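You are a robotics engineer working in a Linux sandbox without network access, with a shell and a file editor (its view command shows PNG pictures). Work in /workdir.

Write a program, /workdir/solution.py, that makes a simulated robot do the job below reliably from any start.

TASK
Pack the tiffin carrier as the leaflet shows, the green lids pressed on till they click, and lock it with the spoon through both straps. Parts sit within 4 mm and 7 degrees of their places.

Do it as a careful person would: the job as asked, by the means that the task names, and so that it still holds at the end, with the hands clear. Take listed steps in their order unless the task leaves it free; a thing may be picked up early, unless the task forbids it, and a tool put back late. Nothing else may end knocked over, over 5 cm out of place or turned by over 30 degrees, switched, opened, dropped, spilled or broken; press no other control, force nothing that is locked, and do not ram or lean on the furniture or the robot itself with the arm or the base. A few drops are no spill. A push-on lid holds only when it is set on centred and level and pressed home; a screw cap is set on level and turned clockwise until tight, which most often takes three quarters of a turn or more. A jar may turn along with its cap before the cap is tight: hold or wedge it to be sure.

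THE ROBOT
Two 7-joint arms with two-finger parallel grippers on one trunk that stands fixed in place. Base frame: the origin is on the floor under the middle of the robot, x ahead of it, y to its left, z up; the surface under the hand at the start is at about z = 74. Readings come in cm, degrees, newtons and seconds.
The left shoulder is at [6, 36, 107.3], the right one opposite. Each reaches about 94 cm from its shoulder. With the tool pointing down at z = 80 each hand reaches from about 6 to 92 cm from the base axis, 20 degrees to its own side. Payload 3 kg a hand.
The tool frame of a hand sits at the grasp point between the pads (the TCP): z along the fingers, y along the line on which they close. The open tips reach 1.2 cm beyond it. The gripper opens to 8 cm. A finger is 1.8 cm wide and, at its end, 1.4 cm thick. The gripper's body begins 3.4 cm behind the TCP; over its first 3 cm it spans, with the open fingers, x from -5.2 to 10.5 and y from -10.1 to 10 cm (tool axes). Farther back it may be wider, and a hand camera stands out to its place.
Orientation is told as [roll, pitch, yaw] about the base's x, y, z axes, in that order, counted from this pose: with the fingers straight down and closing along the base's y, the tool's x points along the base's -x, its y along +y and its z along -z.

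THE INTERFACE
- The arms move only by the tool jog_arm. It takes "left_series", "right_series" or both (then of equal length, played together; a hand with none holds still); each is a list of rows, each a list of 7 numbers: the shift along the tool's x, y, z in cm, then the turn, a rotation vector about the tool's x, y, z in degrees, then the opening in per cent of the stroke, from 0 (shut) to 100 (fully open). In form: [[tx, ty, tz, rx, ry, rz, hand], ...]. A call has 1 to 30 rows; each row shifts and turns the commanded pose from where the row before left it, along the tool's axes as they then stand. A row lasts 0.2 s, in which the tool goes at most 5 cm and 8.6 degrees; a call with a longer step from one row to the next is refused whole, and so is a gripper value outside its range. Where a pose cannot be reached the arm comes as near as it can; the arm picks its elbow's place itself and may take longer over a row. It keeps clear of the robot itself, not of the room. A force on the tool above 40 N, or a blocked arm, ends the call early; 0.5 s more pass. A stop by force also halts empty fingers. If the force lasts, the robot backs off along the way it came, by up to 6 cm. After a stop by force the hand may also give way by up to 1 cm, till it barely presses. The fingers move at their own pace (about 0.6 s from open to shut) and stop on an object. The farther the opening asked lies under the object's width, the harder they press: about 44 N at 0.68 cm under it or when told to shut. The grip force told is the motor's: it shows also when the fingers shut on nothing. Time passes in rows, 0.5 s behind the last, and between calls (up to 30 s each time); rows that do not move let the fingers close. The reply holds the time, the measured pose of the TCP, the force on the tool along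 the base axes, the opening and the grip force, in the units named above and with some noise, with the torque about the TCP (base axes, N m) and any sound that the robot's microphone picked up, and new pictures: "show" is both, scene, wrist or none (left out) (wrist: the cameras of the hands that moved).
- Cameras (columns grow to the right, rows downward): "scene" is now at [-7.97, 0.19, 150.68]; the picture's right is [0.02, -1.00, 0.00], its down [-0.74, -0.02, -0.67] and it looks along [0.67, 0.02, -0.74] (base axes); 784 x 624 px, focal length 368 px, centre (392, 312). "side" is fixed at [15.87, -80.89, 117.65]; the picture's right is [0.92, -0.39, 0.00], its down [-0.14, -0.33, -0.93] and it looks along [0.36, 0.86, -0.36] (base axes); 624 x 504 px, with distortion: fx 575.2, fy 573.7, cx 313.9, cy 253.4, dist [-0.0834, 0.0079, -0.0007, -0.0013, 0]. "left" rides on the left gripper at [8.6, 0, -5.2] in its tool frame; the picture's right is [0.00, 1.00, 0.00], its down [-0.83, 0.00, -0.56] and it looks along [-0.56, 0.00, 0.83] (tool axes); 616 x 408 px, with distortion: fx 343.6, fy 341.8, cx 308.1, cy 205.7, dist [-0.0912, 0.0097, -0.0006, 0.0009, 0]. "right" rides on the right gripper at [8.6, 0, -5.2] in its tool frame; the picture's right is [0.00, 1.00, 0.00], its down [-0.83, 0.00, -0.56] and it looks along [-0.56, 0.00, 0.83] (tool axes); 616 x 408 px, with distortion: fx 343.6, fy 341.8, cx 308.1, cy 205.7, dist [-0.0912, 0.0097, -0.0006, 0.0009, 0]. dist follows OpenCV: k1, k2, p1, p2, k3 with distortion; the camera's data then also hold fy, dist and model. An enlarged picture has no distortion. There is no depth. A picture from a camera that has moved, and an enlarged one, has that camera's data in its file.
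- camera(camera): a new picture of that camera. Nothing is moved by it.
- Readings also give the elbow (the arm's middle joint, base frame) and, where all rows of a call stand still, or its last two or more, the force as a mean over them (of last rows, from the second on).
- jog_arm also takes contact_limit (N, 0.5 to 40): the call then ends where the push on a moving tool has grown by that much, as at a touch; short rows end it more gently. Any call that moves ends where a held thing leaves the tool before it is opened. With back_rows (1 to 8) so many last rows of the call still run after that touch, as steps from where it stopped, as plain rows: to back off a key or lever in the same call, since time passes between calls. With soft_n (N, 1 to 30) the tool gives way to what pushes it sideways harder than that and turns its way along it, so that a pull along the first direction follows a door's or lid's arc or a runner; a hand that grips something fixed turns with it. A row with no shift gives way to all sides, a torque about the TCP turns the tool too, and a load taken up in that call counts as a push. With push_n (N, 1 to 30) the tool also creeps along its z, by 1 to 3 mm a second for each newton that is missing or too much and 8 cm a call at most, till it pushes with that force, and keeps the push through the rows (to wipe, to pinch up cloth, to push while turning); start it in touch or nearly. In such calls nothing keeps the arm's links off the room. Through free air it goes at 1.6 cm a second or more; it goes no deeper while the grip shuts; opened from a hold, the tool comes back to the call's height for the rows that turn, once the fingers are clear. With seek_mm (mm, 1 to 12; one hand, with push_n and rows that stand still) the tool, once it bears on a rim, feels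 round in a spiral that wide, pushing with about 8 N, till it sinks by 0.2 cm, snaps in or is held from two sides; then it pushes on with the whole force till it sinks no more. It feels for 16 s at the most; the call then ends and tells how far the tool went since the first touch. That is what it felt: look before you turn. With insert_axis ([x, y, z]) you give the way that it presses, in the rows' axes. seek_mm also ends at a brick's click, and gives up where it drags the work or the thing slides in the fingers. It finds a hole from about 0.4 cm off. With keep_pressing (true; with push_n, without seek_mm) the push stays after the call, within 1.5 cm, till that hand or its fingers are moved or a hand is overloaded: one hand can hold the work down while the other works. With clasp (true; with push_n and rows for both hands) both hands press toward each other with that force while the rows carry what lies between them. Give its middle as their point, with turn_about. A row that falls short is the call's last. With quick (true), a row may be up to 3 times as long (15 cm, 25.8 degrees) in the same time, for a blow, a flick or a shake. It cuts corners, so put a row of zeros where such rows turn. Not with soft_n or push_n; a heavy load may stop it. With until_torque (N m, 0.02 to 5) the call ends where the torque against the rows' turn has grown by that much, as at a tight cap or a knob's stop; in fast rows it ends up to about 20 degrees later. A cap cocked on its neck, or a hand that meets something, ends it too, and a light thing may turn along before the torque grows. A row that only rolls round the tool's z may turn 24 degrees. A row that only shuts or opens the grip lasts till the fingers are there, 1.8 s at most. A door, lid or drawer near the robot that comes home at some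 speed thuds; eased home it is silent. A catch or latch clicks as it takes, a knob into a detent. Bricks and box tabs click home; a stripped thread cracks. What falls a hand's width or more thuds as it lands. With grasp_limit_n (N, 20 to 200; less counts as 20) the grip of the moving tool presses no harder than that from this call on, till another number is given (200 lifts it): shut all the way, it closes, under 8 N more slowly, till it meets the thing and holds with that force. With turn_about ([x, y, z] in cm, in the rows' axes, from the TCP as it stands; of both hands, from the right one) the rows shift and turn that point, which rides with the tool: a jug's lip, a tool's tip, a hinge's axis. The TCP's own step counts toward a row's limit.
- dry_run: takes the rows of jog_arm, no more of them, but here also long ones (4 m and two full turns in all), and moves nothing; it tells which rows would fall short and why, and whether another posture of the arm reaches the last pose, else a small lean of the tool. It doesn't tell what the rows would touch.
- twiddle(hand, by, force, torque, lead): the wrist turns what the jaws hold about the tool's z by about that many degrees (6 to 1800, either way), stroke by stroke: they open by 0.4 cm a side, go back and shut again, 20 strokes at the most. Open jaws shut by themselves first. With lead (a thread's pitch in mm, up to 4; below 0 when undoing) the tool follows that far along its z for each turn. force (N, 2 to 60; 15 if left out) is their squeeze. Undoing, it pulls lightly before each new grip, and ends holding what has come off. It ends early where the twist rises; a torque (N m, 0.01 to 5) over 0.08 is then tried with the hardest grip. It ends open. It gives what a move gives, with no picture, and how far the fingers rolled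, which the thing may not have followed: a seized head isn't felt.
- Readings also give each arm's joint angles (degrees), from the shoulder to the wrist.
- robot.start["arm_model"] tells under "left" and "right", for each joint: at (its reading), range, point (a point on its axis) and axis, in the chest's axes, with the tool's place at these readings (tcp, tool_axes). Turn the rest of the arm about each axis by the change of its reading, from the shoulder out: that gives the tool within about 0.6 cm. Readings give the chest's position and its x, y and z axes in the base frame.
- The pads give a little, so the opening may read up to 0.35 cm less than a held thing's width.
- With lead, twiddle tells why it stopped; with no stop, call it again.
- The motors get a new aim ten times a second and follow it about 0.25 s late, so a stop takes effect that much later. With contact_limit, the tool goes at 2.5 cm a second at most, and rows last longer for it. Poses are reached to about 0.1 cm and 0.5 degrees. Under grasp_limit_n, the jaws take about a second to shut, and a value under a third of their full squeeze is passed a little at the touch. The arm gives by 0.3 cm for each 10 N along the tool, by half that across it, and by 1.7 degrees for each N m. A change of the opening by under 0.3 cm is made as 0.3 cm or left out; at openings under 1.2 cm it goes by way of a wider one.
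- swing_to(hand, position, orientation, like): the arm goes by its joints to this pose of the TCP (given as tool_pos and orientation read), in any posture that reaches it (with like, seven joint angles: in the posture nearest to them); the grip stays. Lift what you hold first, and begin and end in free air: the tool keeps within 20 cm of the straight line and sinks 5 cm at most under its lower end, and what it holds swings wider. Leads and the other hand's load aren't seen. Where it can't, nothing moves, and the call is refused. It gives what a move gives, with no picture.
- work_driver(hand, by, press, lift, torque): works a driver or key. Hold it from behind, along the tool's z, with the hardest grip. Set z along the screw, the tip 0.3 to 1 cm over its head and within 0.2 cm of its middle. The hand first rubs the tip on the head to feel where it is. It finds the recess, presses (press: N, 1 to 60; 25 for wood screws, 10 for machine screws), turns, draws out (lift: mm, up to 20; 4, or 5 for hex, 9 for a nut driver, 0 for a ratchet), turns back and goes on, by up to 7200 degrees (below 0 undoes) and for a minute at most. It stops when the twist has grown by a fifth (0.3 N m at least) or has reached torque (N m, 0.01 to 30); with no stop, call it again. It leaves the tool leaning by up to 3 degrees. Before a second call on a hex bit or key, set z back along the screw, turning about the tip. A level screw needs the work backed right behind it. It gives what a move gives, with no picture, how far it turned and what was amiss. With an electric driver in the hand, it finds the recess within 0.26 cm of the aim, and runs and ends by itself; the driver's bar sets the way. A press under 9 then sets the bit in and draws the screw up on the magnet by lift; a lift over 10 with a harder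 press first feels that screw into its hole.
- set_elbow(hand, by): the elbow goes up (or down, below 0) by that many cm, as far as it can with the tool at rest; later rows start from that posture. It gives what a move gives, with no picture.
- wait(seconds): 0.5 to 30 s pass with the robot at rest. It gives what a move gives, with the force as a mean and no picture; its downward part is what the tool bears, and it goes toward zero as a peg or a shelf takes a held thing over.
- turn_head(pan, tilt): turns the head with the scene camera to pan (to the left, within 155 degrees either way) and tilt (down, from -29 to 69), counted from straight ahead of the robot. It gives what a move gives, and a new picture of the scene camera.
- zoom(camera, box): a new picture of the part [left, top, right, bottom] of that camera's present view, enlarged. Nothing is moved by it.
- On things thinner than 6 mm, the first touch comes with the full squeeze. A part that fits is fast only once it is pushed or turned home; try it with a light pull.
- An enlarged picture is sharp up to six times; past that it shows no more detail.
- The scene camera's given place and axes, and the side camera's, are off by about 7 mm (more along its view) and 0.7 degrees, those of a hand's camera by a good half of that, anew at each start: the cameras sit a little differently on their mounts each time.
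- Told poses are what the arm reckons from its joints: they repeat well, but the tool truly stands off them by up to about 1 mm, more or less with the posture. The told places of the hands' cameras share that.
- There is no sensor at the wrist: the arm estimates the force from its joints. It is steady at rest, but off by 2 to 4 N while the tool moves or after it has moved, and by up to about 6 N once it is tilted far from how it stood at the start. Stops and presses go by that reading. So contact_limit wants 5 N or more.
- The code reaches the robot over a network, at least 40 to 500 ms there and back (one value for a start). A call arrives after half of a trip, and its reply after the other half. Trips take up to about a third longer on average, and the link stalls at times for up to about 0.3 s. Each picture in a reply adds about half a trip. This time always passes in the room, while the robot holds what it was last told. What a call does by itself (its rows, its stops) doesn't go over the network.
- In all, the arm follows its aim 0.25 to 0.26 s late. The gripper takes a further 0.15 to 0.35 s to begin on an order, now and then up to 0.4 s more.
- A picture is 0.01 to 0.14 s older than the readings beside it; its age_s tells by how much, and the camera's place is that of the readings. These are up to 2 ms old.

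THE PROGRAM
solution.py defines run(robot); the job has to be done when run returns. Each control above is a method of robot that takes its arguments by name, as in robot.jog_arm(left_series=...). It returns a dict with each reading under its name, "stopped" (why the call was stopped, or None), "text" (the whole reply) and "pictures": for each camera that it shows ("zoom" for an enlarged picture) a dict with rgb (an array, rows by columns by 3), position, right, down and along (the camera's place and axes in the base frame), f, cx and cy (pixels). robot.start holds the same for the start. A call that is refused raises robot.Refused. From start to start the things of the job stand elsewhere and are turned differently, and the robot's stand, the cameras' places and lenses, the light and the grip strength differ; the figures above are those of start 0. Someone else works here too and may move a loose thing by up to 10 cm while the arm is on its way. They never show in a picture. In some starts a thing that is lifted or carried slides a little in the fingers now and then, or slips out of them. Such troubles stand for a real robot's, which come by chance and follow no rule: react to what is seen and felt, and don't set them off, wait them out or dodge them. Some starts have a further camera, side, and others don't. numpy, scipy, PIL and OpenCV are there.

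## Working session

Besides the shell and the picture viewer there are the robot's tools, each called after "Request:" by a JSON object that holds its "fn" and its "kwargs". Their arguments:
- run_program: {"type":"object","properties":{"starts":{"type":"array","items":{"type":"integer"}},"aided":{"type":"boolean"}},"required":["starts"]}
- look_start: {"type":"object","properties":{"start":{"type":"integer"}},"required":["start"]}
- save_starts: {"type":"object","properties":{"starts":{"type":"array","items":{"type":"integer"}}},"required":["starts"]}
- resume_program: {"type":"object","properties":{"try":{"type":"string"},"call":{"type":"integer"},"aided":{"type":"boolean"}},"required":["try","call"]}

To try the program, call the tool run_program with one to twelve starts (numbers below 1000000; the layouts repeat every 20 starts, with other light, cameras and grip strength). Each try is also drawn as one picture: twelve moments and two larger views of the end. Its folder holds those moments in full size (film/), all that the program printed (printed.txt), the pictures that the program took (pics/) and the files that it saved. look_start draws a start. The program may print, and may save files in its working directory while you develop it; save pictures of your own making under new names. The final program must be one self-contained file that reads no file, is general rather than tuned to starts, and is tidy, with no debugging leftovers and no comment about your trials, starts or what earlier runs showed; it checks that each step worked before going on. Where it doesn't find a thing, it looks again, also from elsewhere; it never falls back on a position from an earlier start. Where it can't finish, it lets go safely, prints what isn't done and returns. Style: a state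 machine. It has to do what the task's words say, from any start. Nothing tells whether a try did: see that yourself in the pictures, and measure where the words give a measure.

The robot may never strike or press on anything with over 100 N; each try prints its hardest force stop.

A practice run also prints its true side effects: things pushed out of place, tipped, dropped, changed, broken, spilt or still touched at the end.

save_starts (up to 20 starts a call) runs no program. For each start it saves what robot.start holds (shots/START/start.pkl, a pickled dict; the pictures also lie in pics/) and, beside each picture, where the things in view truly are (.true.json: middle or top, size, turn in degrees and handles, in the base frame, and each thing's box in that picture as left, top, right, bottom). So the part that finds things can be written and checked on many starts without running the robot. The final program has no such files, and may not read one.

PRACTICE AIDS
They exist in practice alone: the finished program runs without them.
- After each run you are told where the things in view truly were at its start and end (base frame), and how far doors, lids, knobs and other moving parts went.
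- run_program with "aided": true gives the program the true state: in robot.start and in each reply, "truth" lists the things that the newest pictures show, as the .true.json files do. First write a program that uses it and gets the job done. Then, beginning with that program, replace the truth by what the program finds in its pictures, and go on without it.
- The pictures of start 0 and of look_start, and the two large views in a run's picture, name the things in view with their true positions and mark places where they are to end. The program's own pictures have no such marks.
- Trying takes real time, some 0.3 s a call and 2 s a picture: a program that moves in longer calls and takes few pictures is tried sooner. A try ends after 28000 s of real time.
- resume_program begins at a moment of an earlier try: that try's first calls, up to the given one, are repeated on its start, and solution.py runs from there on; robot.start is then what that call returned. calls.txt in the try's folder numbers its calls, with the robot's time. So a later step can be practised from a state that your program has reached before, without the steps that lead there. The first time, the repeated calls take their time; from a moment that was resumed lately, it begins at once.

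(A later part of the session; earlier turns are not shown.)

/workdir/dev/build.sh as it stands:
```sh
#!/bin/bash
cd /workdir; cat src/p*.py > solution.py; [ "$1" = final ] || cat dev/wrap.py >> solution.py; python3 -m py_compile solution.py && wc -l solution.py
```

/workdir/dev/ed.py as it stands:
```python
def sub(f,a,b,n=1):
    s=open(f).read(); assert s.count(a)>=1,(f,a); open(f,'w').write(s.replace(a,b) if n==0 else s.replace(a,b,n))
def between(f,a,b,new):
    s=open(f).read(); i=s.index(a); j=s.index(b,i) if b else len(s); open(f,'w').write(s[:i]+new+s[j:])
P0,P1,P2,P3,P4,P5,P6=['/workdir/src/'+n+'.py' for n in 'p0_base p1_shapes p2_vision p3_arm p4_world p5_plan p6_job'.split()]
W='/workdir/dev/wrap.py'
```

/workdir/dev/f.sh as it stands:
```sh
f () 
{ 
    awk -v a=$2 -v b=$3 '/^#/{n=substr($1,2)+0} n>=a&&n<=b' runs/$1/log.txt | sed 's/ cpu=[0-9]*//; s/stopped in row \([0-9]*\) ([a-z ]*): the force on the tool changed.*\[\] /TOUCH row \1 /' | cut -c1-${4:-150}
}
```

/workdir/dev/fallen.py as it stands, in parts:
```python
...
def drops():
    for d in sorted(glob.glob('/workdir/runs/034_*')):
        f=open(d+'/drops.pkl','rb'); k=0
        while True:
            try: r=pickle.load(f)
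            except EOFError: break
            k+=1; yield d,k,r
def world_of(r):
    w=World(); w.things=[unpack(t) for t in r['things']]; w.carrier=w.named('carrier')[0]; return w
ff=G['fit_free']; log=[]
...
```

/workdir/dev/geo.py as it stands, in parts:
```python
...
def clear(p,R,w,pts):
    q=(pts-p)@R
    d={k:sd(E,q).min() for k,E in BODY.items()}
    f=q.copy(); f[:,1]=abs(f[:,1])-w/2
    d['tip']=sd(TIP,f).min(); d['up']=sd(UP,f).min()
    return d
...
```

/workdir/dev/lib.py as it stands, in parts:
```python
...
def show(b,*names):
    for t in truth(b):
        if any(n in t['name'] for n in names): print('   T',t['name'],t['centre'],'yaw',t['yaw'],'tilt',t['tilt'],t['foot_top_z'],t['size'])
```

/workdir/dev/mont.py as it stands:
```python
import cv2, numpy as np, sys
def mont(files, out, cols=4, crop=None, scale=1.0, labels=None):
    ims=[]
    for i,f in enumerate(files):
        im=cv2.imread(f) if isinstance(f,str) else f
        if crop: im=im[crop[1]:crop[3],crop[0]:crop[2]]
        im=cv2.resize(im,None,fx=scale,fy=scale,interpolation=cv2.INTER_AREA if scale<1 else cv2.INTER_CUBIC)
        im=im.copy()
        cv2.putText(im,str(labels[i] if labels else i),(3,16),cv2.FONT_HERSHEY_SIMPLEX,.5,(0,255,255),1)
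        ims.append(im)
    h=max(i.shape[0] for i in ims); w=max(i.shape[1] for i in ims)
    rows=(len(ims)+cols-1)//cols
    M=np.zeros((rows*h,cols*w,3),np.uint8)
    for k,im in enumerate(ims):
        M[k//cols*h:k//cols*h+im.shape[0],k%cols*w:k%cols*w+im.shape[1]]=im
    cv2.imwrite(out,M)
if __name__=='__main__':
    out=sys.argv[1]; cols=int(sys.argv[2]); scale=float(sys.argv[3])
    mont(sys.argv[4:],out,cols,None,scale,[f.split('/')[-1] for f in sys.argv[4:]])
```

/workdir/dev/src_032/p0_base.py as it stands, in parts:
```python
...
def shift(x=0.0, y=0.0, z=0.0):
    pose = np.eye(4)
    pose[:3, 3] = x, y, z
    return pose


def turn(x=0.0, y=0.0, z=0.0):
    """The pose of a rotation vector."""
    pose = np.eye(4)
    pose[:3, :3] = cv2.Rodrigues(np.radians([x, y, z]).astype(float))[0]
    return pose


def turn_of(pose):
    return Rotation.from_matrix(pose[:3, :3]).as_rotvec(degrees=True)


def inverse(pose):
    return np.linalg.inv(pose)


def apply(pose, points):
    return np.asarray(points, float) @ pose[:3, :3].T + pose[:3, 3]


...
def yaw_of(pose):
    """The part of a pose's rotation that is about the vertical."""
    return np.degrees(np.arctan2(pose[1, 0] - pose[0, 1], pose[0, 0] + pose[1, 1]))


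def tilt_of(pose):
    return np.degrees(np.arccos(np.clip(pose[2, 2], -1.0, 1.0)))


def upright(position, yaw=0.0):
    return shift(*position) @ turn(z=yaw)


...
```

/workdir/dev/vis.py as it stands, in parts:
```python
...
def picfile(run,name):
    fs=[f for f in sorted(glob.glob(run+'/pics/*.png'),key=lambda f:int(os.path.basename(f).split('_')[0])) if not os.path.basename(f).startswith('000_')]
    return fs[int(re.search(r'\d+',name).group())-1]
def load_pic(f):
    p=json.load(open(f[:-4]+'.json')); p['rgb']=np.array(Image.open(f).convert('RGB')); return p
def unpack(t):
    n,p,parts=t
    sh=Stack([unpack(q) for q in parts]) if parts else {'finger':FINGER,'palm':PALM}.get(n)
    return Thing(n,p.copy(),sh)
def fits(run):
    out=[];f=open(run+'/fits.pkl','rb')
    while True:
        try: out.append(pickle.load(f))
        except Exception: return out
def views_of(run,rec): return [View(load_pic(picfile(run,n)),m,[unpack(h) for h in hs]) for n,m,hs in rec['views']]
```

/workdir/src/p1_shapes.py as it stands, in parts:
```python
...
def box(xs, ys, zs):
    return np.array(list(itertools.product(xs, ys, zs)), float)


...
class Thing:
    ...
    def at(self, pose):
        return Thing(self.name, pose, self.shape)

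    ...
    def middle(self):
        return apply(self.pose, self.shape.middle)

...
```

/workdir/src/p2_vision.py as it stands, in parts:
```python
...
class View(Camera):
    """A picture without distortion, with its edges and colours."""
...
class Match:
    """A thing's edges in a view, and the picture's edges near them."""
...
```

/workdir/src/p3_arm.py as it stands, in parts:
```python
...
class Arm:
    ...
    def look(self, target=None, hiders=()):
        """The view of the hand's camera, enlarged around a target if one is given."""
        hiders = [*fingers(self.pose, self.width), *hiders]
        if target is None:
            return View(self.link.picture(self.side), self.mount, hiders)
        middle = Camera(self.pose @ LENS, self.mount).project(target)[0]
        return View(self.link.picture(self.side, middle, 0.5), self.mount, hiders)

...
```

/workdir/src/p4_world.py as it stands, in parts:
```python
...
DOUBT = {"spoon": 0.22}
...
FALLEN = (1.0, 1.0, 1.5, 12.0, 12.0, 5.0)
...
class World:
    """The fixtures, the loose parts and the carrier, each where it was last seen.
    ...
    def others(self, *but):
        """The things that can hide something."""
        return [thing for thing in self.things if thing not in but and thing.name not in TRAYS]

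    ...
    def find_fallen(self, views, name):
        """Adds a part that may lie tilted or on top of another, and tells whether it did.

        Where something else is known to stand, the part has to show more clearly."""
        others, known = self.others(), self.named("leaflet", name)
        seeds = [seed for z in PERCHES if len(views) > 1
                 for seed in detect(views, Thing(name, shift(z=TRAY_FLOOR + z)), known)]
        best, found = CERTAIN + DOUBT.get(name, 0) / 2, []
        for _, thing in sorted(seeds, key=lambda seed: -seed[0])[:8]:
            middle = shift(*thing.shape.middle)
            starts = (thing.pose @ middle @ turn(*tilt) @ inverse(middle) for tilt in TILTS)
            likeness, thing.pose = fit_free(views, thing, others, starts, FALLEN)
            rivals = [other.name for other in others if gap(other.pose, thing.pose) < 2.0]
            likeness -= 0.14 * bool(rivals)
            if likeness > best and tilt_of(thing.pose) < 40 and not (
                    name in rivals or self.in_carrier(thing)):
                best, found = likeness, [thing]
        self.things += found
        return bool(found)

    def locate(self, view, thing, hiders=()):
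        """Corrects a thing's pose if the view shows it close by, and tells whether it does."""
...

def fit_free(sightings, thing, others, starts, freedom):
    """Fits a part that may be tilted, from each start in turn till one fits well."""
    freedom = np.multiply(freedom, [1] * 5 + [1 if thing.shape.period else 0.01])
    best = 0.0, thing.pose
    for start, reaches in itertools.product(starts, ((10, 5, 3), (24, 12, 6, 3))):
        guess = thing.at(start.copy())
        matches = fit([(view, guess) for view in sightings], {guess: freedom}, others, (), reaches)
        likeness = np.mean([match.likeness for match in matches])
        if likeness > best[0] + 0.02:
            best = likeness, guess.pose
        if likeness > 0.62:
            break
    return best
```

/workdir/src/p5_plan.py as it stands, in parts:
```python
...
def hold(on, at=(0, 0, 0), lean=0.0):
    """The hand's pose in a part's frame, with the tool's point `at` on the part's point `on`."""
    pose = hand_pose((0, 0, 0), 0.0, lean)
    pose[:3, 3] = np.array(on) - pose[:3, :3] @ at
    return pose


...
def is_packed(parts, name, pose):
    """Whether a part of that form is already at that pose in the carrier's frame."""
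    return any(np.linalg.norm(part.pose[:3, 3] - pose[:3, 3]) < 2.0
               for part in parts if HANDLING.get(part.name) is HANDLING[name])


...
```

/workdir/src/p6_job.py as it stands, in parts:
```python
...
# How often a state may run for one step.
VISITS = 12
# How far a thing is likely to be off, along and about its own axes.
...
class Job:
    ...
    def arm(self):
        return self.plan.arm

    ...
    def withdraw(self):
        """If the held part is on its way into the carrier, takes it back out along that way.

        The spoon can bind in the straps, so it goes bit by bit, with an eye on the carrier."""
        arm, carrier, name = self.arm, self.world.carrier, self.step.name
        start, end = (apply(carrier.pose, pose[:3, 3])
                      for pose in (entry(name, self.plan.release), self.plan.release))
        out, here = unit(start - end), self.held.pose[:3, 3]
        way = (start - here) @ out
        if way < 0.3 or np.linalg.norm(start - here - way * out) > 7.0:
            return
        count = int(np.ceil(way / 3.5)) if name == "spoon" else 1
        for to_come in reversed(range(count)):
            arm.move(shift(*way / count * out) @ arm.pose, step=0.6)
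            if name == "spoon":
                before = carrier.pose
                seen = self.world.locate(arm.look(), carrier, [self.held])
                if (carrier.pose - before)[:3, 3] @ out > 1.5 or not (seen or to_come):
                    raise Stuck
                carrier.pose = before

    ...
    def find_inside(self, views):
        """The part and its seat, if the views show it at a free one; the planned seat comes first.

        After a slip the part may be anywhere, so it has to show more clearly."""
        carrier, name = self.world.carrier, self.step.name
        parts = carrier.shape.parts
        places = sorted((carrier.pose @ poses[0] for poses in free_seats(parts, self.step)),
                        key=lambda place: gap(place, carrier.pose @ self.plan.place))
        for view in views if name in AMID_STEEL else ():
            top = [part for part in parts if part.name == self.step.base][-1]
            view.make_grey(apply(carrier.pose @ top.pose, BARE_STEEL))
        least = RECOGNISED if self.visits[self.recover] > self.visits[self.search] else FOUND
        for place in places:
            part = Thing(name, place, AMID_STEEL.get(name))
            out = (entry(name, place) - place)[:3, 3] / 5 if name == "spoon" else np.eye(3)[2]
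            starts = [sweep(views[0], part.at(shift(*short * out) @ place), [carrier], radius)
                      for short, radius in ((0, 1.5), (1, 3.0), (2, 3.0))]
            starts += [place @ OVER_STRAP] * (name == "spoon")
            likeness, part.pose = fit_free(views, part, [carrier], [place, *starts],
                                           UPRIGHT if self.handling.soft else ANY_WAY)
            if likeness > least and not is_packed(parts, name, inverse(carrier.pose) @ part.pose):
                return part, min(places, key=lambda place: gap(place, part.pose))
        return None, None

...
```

View /tmp/show.png

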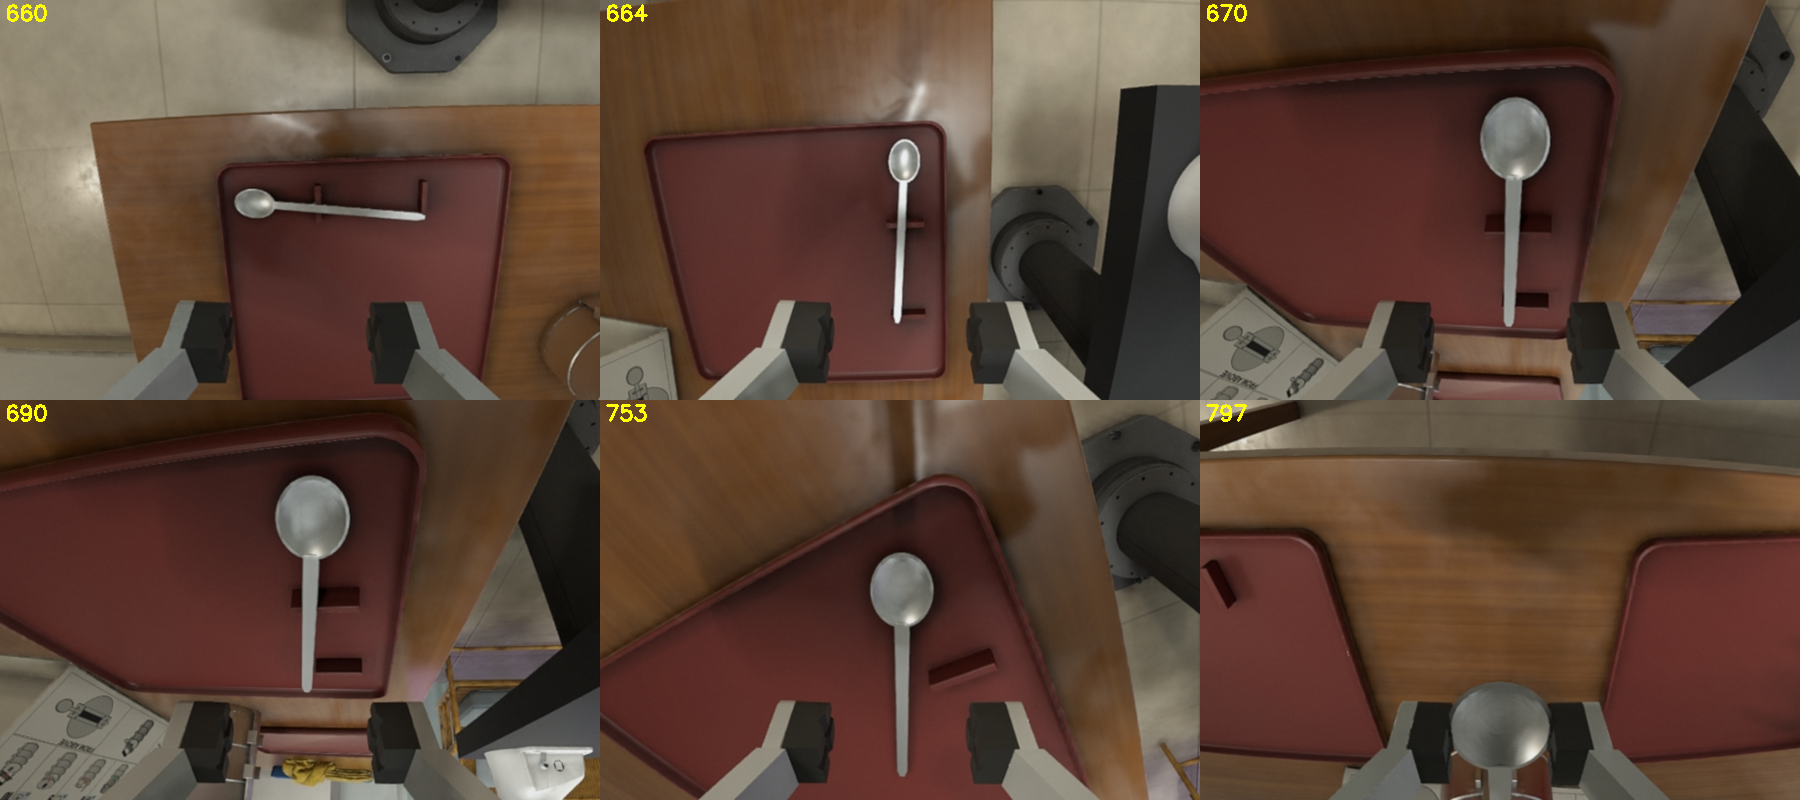

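```bash
cd /workdir && cat dev/fallen.py; cat > /tmp/t.py <<'EOF'
import sys; sys.path.insert(0,'/workdir/dev')
from vis import *
run='/workdir/runs/038_start129'
leans=iter([-9,-18,-9,-18,0])
for r in fits(run):
    if r['tag']=='loc' and r['thing'][0]=='spoon' and r['views'][0][0] in('p117r','p121r','p125r','p129r','p133r'):
        p=r['thing'][1]; lean=next(leans); hand=p@hold((0,0,0.73),(0,0,0.4),lean)
        tips=apply(hand, box((-0.9, 0.9), (-3.5, 3.5), (1.2,)))[:, 2].min()
        print(np.round(turn_of(turn(z=-yaw_of(p))@p),1),round(p[2,3],2),'raise',round(74.52-tips,2))
EOF
python3 /tmp/t.py
```

```text
# offline test of find_fallen on the drop data; usage: fallen.py part(0/1) [all]
import sys; sys.path.insert(0,'/workdir/dev')
from vis import *
cv2.setNumThreads(1)
def drops():
    for d in sorted(glob.glob('/workdir/runs/034_*')):
        f=open(d+'/drops.pkl','rb'); k=0
        while True:
            try: r=pickle.load(f)
            except EOFError: break
            k+=1; yield d,k,r
def world_of(r):
    w=World(); w.things=[unpack(t) for t in r['things']]; w.carrier=w.named('carrier')[0]; return w
ff=G['fit_free']; log=[]
def spy(*a):
    s,p=ff(*a); log.append((s,p)); return s,p
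G['fit_free']=spy
if __name__=='__main__':
  for i,(d,k,r) in enumerate(drops()):
    t=r['mine']
    if i%2!=int(sys.argv[1]) or not t or len(r['views'])<2: continue
    if len(sys.argv)<3 and t['tilt']==0 and t['foot_top_z'][0]<75: continue
    w=world_of(r); views=views_of(d,r)[:2]; log.clear(); t0=time.process_time(); ok=w.find_fallen(views,r['name']); th=w.things[-1]
    print(d.split('start')[1],k,r['name'],'true %d°/%.1f'%(t['tilt'],t['centre'][2]),'->',('err%s tilt %.0f'%((th.middle-t['centre']).round(2),tilt_of(th.pose))) if ok else 'NONE',np.round(sorted([s for s,_ in log])[::-1][:3],2),'%.0fs'%(time.process_time()-t0),flush=True)
[-4.5 -7.7 -0. ] 74.45 raise 0.64
[-3.6 -7.4 -0. ] 74.58 raise 0.54
[-4.7 -7.9 -0. ] 74.43 raise 0.69
[-4.6 -7.7 -0. ] 74.52 raise 0.66
[-1.5  1.9 -0. ] 74.4 raise 0.31
```

```bash
cd /workdir && cat > /tmp/t.py <<'EOF'
import sys; sys.path.insert(0,'/workdir/dev')
from fallen import *
for i,(d,k,r) in enumerate(drops()):
    t=r['mine']
    if i%2!=int(sys.argv[1]) or not t or len(r['views'])<2: continue
    w=world_of(r); views=views_of(d,r)[:2]; others=w.others(); log.clear(); ok=w.find_fallen(views,r['name']); th=w.things[-1]
    if not ok: print(r['name'],'true',t['tilt'],'NONE',flush=True); continue
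    L0=next(s for s,p in log if p is th.pose); res=[]
    for keep in (0,1):
        yaw=yaw_of(th.pose); pitch=keep*turn_of(turn(z=-yaw)@th.pose)[1]
        st=upright(th.middle,yaw)@turn(y=pitch)@shift(*-th.shape.middle)
        s,p=ff(views,th,others,[st],(1,1,1.5,0.01,0.01+12*keep,5)); res.append('%+.3f t%.0f z%.2f'%(s-L0,tilt_of(p),th.at(p).middle[2]-t['centre'][2]))
    print('%-12s true %3d free %.2f t%2.0f z%.2f |'%(r['name'],t['tilt'],L0,tilt_of(th.pose),th.middle[2]-t['centre'][2]),' | '.join(res),flush=True)
EOF
(python3 /tmp/t.py 0 > /tmp/a0 & python3 /tmp/t.py 1 > /tmp/a1; wait); sort /tmp/a0 /tmp/a1 | awk '{ if ($0 ~ /true +0 free .* t [012] /) n++; else print } END {print n, "more level ones"}'
```

```text
chutney pot  true   0 free 0.67 t 5 z0.17 | -0.002 t0 z0.21 | -0.010 t4 z0.20
chutney pot  true   0 free 0.69 t 8 z0.32 | -0.006 t0 z0.32 | -0.010 t6 z0.32
chutney pot  true   0 free 0.70 t 6 z0.28 | -0.049 t0 z0.26 | -0.001 t4 z0.26
chutney pot  true   0 free 0.72 t 6 z0.46 | -0.028 t0 z0.39 | -0.013 t4 z0.37
chutney pot  true   0 free 0.77 t 4 z0.28 | -0.013 t0 z0.27 | -0.008 t0 z0.28
chutney pot true 0 NONE
chutney pot true 0 NONE
chutney pot true 90 NONE
chutney pot true 90 NONE
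empty tin    true   6 free 0.69 t 6 z0.24 | -0.119 t0 z0.28 | +0.002 t6 z0.23
empty tin    true   7 free 0.66 t 6 z0.16 | -0.097 t0 z0.21 | -0.016 t6 z0.14
empty tin    true  29 free 0.66 t28 z0.11 | -0.463 t0 z-0.15 | -0.322 t24 z-0.46
green lid    true   0 free 0.68 t 5 z0.16 | +0.011 t0 z0.18 | +0.012 t1 z0.17
green lid    true   0 free 0.69 t 5 z1.07 | -0.022 t0 z1.05 | -0.007 t3 z1.03
green lid    true   0 free 0.70 t19 z0.61 | -0.044 t0 z0.28 | -0.006 t20 z0.54
green lid    true   0 free 0.71 t10 z0.30 | -0.013 t0 z0.27 | -0.007 t3 z0.26
green lid    true   0 free 0.71 t20 z0.54 | -0.054 t0 z0.21 | -0.020 t20 z0.49
handle       true   4 free 0.82 t 4 z-0.05 | -0.102 t0 z-0.03 | -0.000 t4 z-0.05
handle       true   5 free 0.71 t 5 z-0.04 | -0.103 t0 z-0.05 | +0.000 t5 z-0.04
handle       true   5 free 0.80 t 4 z-0.00 | -0.100 t0 z0.02 | -0.001 t4 z-0.01
handle true 118 NONE
idli         true   0 free 0.74 t 4 z0.06 | -0.000 t0 z0.04 | -0.002 t2 z0.04
idli         true   0 free 0.76 t 3 z0.05 | -0.009 t0 z0.08 | -0.000 t4 z0.05
idli         true   0 free 0.79 t 3 z0.06 | -0.005 t0 z0.08 | -0.000 t3 z0.06
idli         true   0 free 0.79 t 3 z0.14 | -0.007 t0 z0.15 | -0.003 t3 z0.14
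inner plate  true   3 free 0.85 t 3 z0.12 | -0.020 t0 z0.13 | -0.018 t1 z0.14
inner plate  true  10 free 0.88 t10 z0.15 | -0.237 t0 z-0.20 | -0.189 t6 z-0.19
inner plate  true  11 free 0.88 t11 z0.09 | -0.253 t0 z0.05 | -0.121 t9 z0.07
inner plate  true 161 free 0.74 t19 z0.95 | -0.315 t0 z0.14 | -0.079 t19 z0.79
rice tin     true   6 free 0.83 t 6 z0.17 | -0.139 t0 z-0.11 | +0.002 t6 z0.17
rice tin     true   7 free 0.79 t 7 z0.04 | -0.050 t0 z0.01 | -0.003 t7 z0.04
rice tin     true   7 free 0.84 t 7 z0.14 | -0.085 t0 z0.08 | +0.000 t7 z0.13
spoon        true   2 free 0.89 t 3 z-0.02 | -0.043 t0 z-0.02 | -0.002 t3 z-0.01
spoon        true   3 free 0.88 t 2 z0.03 | -0.037 t0 z0.09 | +0.000 t3 z0.03
spoon        true   3 free 0.88 t 3 z0.07 | -0.038 t0 z0.14 | -0.002 t3 z0.06
spoon        true 172 free 0.83 t 8 z-0.57 | -0.058 t0 z-0.64 | +0.000 t5 z-0.59
tiffin lid   true  29 free 0.87 t28 z0.12 | -0.590 t0 z0.82 | -0.605 t3 z1.28
19 more level ones
```

```bash
cd /workdir && cat > /tmp/e.py <<'EOF'
from ed import *
sub(P6,'for to_come in reversed(range(count)):','for _ in range(count):')
sub(P6,'seen = self.world.locate(arm.look(), carrier, [self.held])','self.world.locate(arm.look(), carrier, [self.held])')
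sub(P6,' > 1.5 or not (seen or to_come):',' > 1.5:')
sub(P6,'VISITS = 12','VISITS = 20')
sub(P6,'''            if likeness > least and not is_packed(parts, name, inverse(carrier.pose) @ part.pose):
''','''            if (likeness > least + DOUBT.get(name, 0) / 2
                    and not is_packed(parts, name, inverse(carrier.pose) @ part.pose)):
''')
sub(P4,'''                best, found = likeness, [thing]
        self.things += found
''','''                best, found = likeness, [thing]
        self.things += [thing.at(levelled(views, thing, others)) for thing in found]
''')
sub(P4,'''def fit_free(sightings, thing, others, starts, freedom):''','''def levelled(views, thing, others):
    """A fitted part's pose without the tilts that the views do not clearly show."""
    likeness = np.mean([Match(view, thing, others, 3).likeness for view in views])
    yaw = yaw_of(thing.pose)
    for pitch in (0.0, turn_of(turn(z=-yaw) @ thing.pose)[1]):
        start = upright(thing.middle, yaw) @ turn(y=pitch) @ shift(*-thing.shape.middle)
        freedom = np.multiply(FALLEN, (1, 1, 1, 0, pitch != 0, 1))
        plain, pose = fit_free(views, thing, others, [start], freedom)
        if plain > likeness - 0.06:
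            return pose
    return thing.pose


def fit_free(sightings, thing, others, starts, freedom):''')
EOF
PYTHONPATH=dev python3 /tmp/e.py; cat > /tmp/t.py <<'EOF'
import sys; sys.path.insert(0,'/workdir/dev')
from vis import *
for run,ps,name in [('038_start129',['p114r','p115r'],'spoon'),('038_start129',['p122r','p123r'],'spoon'),('038_start124',['p59r','p60r'],'green lid'),('038_start124',['p66r','p67r'],'green lid'),('038_start126',['p66r','p67r'],'green lid'),('038_start128',['p60r','p61r'],'green lid')]:
    run='/workdir/runs/'+run; k=int(ps[1][1:-1])+1
    r=next(r for r in fits(run) if r['views'][0][0]=='p%dr'%k)
    views=[View(load_pic(picfile(run,n)),r['views'][0][1]) for n in ps]
    w=World(); w.things=[unpack(t) for t in r['others']]; ok=w.find_fallen(views,name); p=w.things[-1].pose
    print(name,ok,np.round(p[:3,3],1),np.round(turn_of(turn(z=-yaw_of(p))@p),1))
EOF
python3 /tmp/t.py; source dev/f.sh; f 038_start126 622 700
```

```text
spoon True [ 43.  -42.3  74.5] [-0.  -7.7  0. ]
spoon True [ 42.9 -42.   74.4] [-0.  -7.8 -0. ]
green lid True [ 65.2 -17.5  74.8] [0. 0. 0.]
green lid True [50.7  4.6 74.3] [-16.6   4.8   0. ]
green lid True [ 47.9 -24.6  74.4] [0. 0. 0.]
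green lid True [ 63.1 -24.6  74.4] [0. 0. 0.]
#623 t=1087 RECOVER handle
   grip 3.0 3.01 0.1 F [0.5, -1.9, 1.8]
#625 t=1091 CHOOSE handle
#625 t=1091 SEARCH handle
   fallen ['p112r', 'p113r'] handle [0.81,0.81,0.81] [55.6,-28.9,74.4] tilt 0 err[-0.16,-0.1,0.05] yaw0.2
#632 t=1100 CHOOSE handle
   plan right cost 0.0  lean 0 [55.6,-28.9,74.4] yaw 90 place [0.0,0.0,16.8] 0
#632 t=1100 APPROACH handle
   loc p114r handle L0.79 q0.79 n186 d [-0.01,0.06,-0.05] -0.2 err[-0.1,-0.09,-0.0] yaw-0.0 
   loc p114r carrier L0.66 q0.66 n590 d [-0.02,0.05,0.0] 0.1 err[-0.11,-0.15,0.0] yaw0.9 
   loc p115r handle L0.81 q0.81 n375 d [0.03,0.01,0.0] 0.2 err[-0.09,-0.12,0.0] yaw0.2 
#638 t=1111 GRASP handle
   feel 0.05 miss 0.05 F [0.6, -0.4, 1.4]
   grip 0.0 1.5 28.8 F [1.2, 0.7, 1.6]
#644 t=1121 LIFT handle
#645 t=1123 CARRY handle
   free ['p116r'] handle L0.56 d [0.1,-0.05,0.16] [-0.1,-2.0,-0.2] err[-0.06,-0.09,0.16] yaw-0.0
   loc p116r carrier L0.52 q0.52 n653 d [0.07,0.15,-0.02] -0.6 err[-0.11,0.02,-0.02] yaw0.3 
#648 t=1128 ALIGN handle
   free ['p117r'] handle L0.51 d [-0.01,0.1,0.0] [0.8,0.0,1.0] err[-0.2,0.03,0.38] yaw1.3 TILT2
   loc p117r carrier L0.62 q0.62 n278 d [0.02,-0.05,-0.02] 0.4 err[-0.07,-0.02,-0.04] yaw0.7 
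#652 t=1137 LOWER handle
   feel 0.03 miss 0.04 F [-0.3, 0.2, 1.2]
     #654 jog_arm TOUCH row 9 F [0.2, -1.2, 3.1] [53.76, -10.37, 96.07]
   feel 0.23 miss 0.25 F [0.2, -1.2, 3.1]
#654 t=1141 RELEASE handle
   grip 3.0 2.97 0.1 F [0.4, -1.1, 2.7]
#657 t=1147 INSPECT handle
   swing True [54.0,-10.0,103.0] [28.0,2.0,0.0,123.0,0.0,56.0,6.0] [9.0,2.0,20.0,123.0,-1.0,56.0,6.0] dt 1
   loc p118r carrier L0.67 q0.67 n316 d [-0.03,-0.03,0.01] -0.6 err[-0.19,-0.06,-0.03] yaw0.1 
   loc p119r carrier L0.53 q0.53 n549 d [-0.21,-0.02,0.02] -0.2 err[-0.37,-0.16,-0.0] yaw-0.1 
   free ['p118r', 'p119r'] handle L0.58 d [0.16,-0.05,-0.06] [-0.1,-0.5,-0.5] err[-0.02,-0.08,-0.1] yaw0.5
#662 t=1153 CHOOSE spoon
   plan right cost 7.2  lean 0 [33.1,-43.5,75.3] yaw 90 place [-9.7,0.0,16.78] 0
#662 t=1153 APPROACH spoon
   loc p120r spoon L0.90 q0.90 n237 d [0.05,-0.08,0.0] -0.0 err[-0.13,-0.08,0.0] yaw0.2 
   travel miss 0.05 [33.0,-43.0,84.0] [34.0,-21.0,-66.0,173.0,-52.0,24.0,-72.0]
   loc p121r spoon L0.92 q0.92 n406 d [0.01,0.01,0.01] 0.0 err[-0.13,-0.07,0.01] yaw0.2 
#668 t=1163 GRASP spoon
     #669 jog_arm  ["m can: row 3 (row 3: the arm would meet the robot's body; short by 1.1 cm and 0.0 degrees)"] F [0.6, -1.5, -0.1] [33.23, -43.45, 
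     #670 jog_arm  ["m can: row 1 (row 1: the arm would meet the robot's body; short by 1.2 cm and 0.0 degrees)"] F [0.7, -1.8, -0.1] [33.22, -43.46, 
     #671 jog_arm  ["m can: row 1 (row 1: the arm would meet the robot's body; short by 1.2 cm and 0.0 degrees)"] F [0.7, -1.7, 0.0] [33.23, -43.46, 8
#672 t=1170 CHOOSE spoon
#672 t=1170 SEARCH spoon
   fallen ['p122r', 'p123r'] spoon [0.88,0.88,0.88] [33.2,-43.4,75.5] tilt 3 err[-0.15,-0.08,0.17] yaw0.1
#679 t=1178 CHOOSE spoon
   plan left cost 3.8 RESCUE lean 30 [33.2,-43.4,75.5] yaw 90 place [-9.7,0.0,16.78] 0
#681 t=1185 APPROACH spoon
   loc p124l spoon L0.88 q0.88 n223 d [0.02,0.0,0.0] -0.3 err[-0.12,-0.06,0.17] yaw-0.2 
   loc p125l spoon L0.87 q0.87 n200 d [-0.01,-0.02,-0.0] -0.0 err[-0.09,-0.07,0.16] yaw-0.2 
#687 t=1197 GRASP spoon
   feel 0.04 miss 0.10 F [-0.3, -1.9, -1.2]
   grip 0.0 2.87 28.7 F [0.1, -2.2, 1.0]
#693 t=1206 LIFT spoon
#694 t=1209 SET_ASIDE spoon
     #696 SLIDE spoon set_aside [-0.3,-0.0,0.7,8.0,-0.9] w 2.87 z 103
     #699 jog_arm TOUCH row 6 F [0.3, -1.4, 0.7] [49.27, 8.02, 75.97]
     #699 SLIDE spoon set_aside [0.1,0.0,-0.3,-2.0,-0.2] w 2.87 z 76
     #700 jog_arm TOUCH row 3 F [0.6, -1.4, 0.2] [49.26, 8.02, 75.97]
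   feel 0.53 miss 0.53 F [0.6, -1.4, 0.2]
   grip 4.2 4.17 0.0 F [1.0, -1.3, -0.5]
```

```bash
cd /workdir && dev/build.sh && cp -r src dev/src_039
```

```text
2194 solution.py
```

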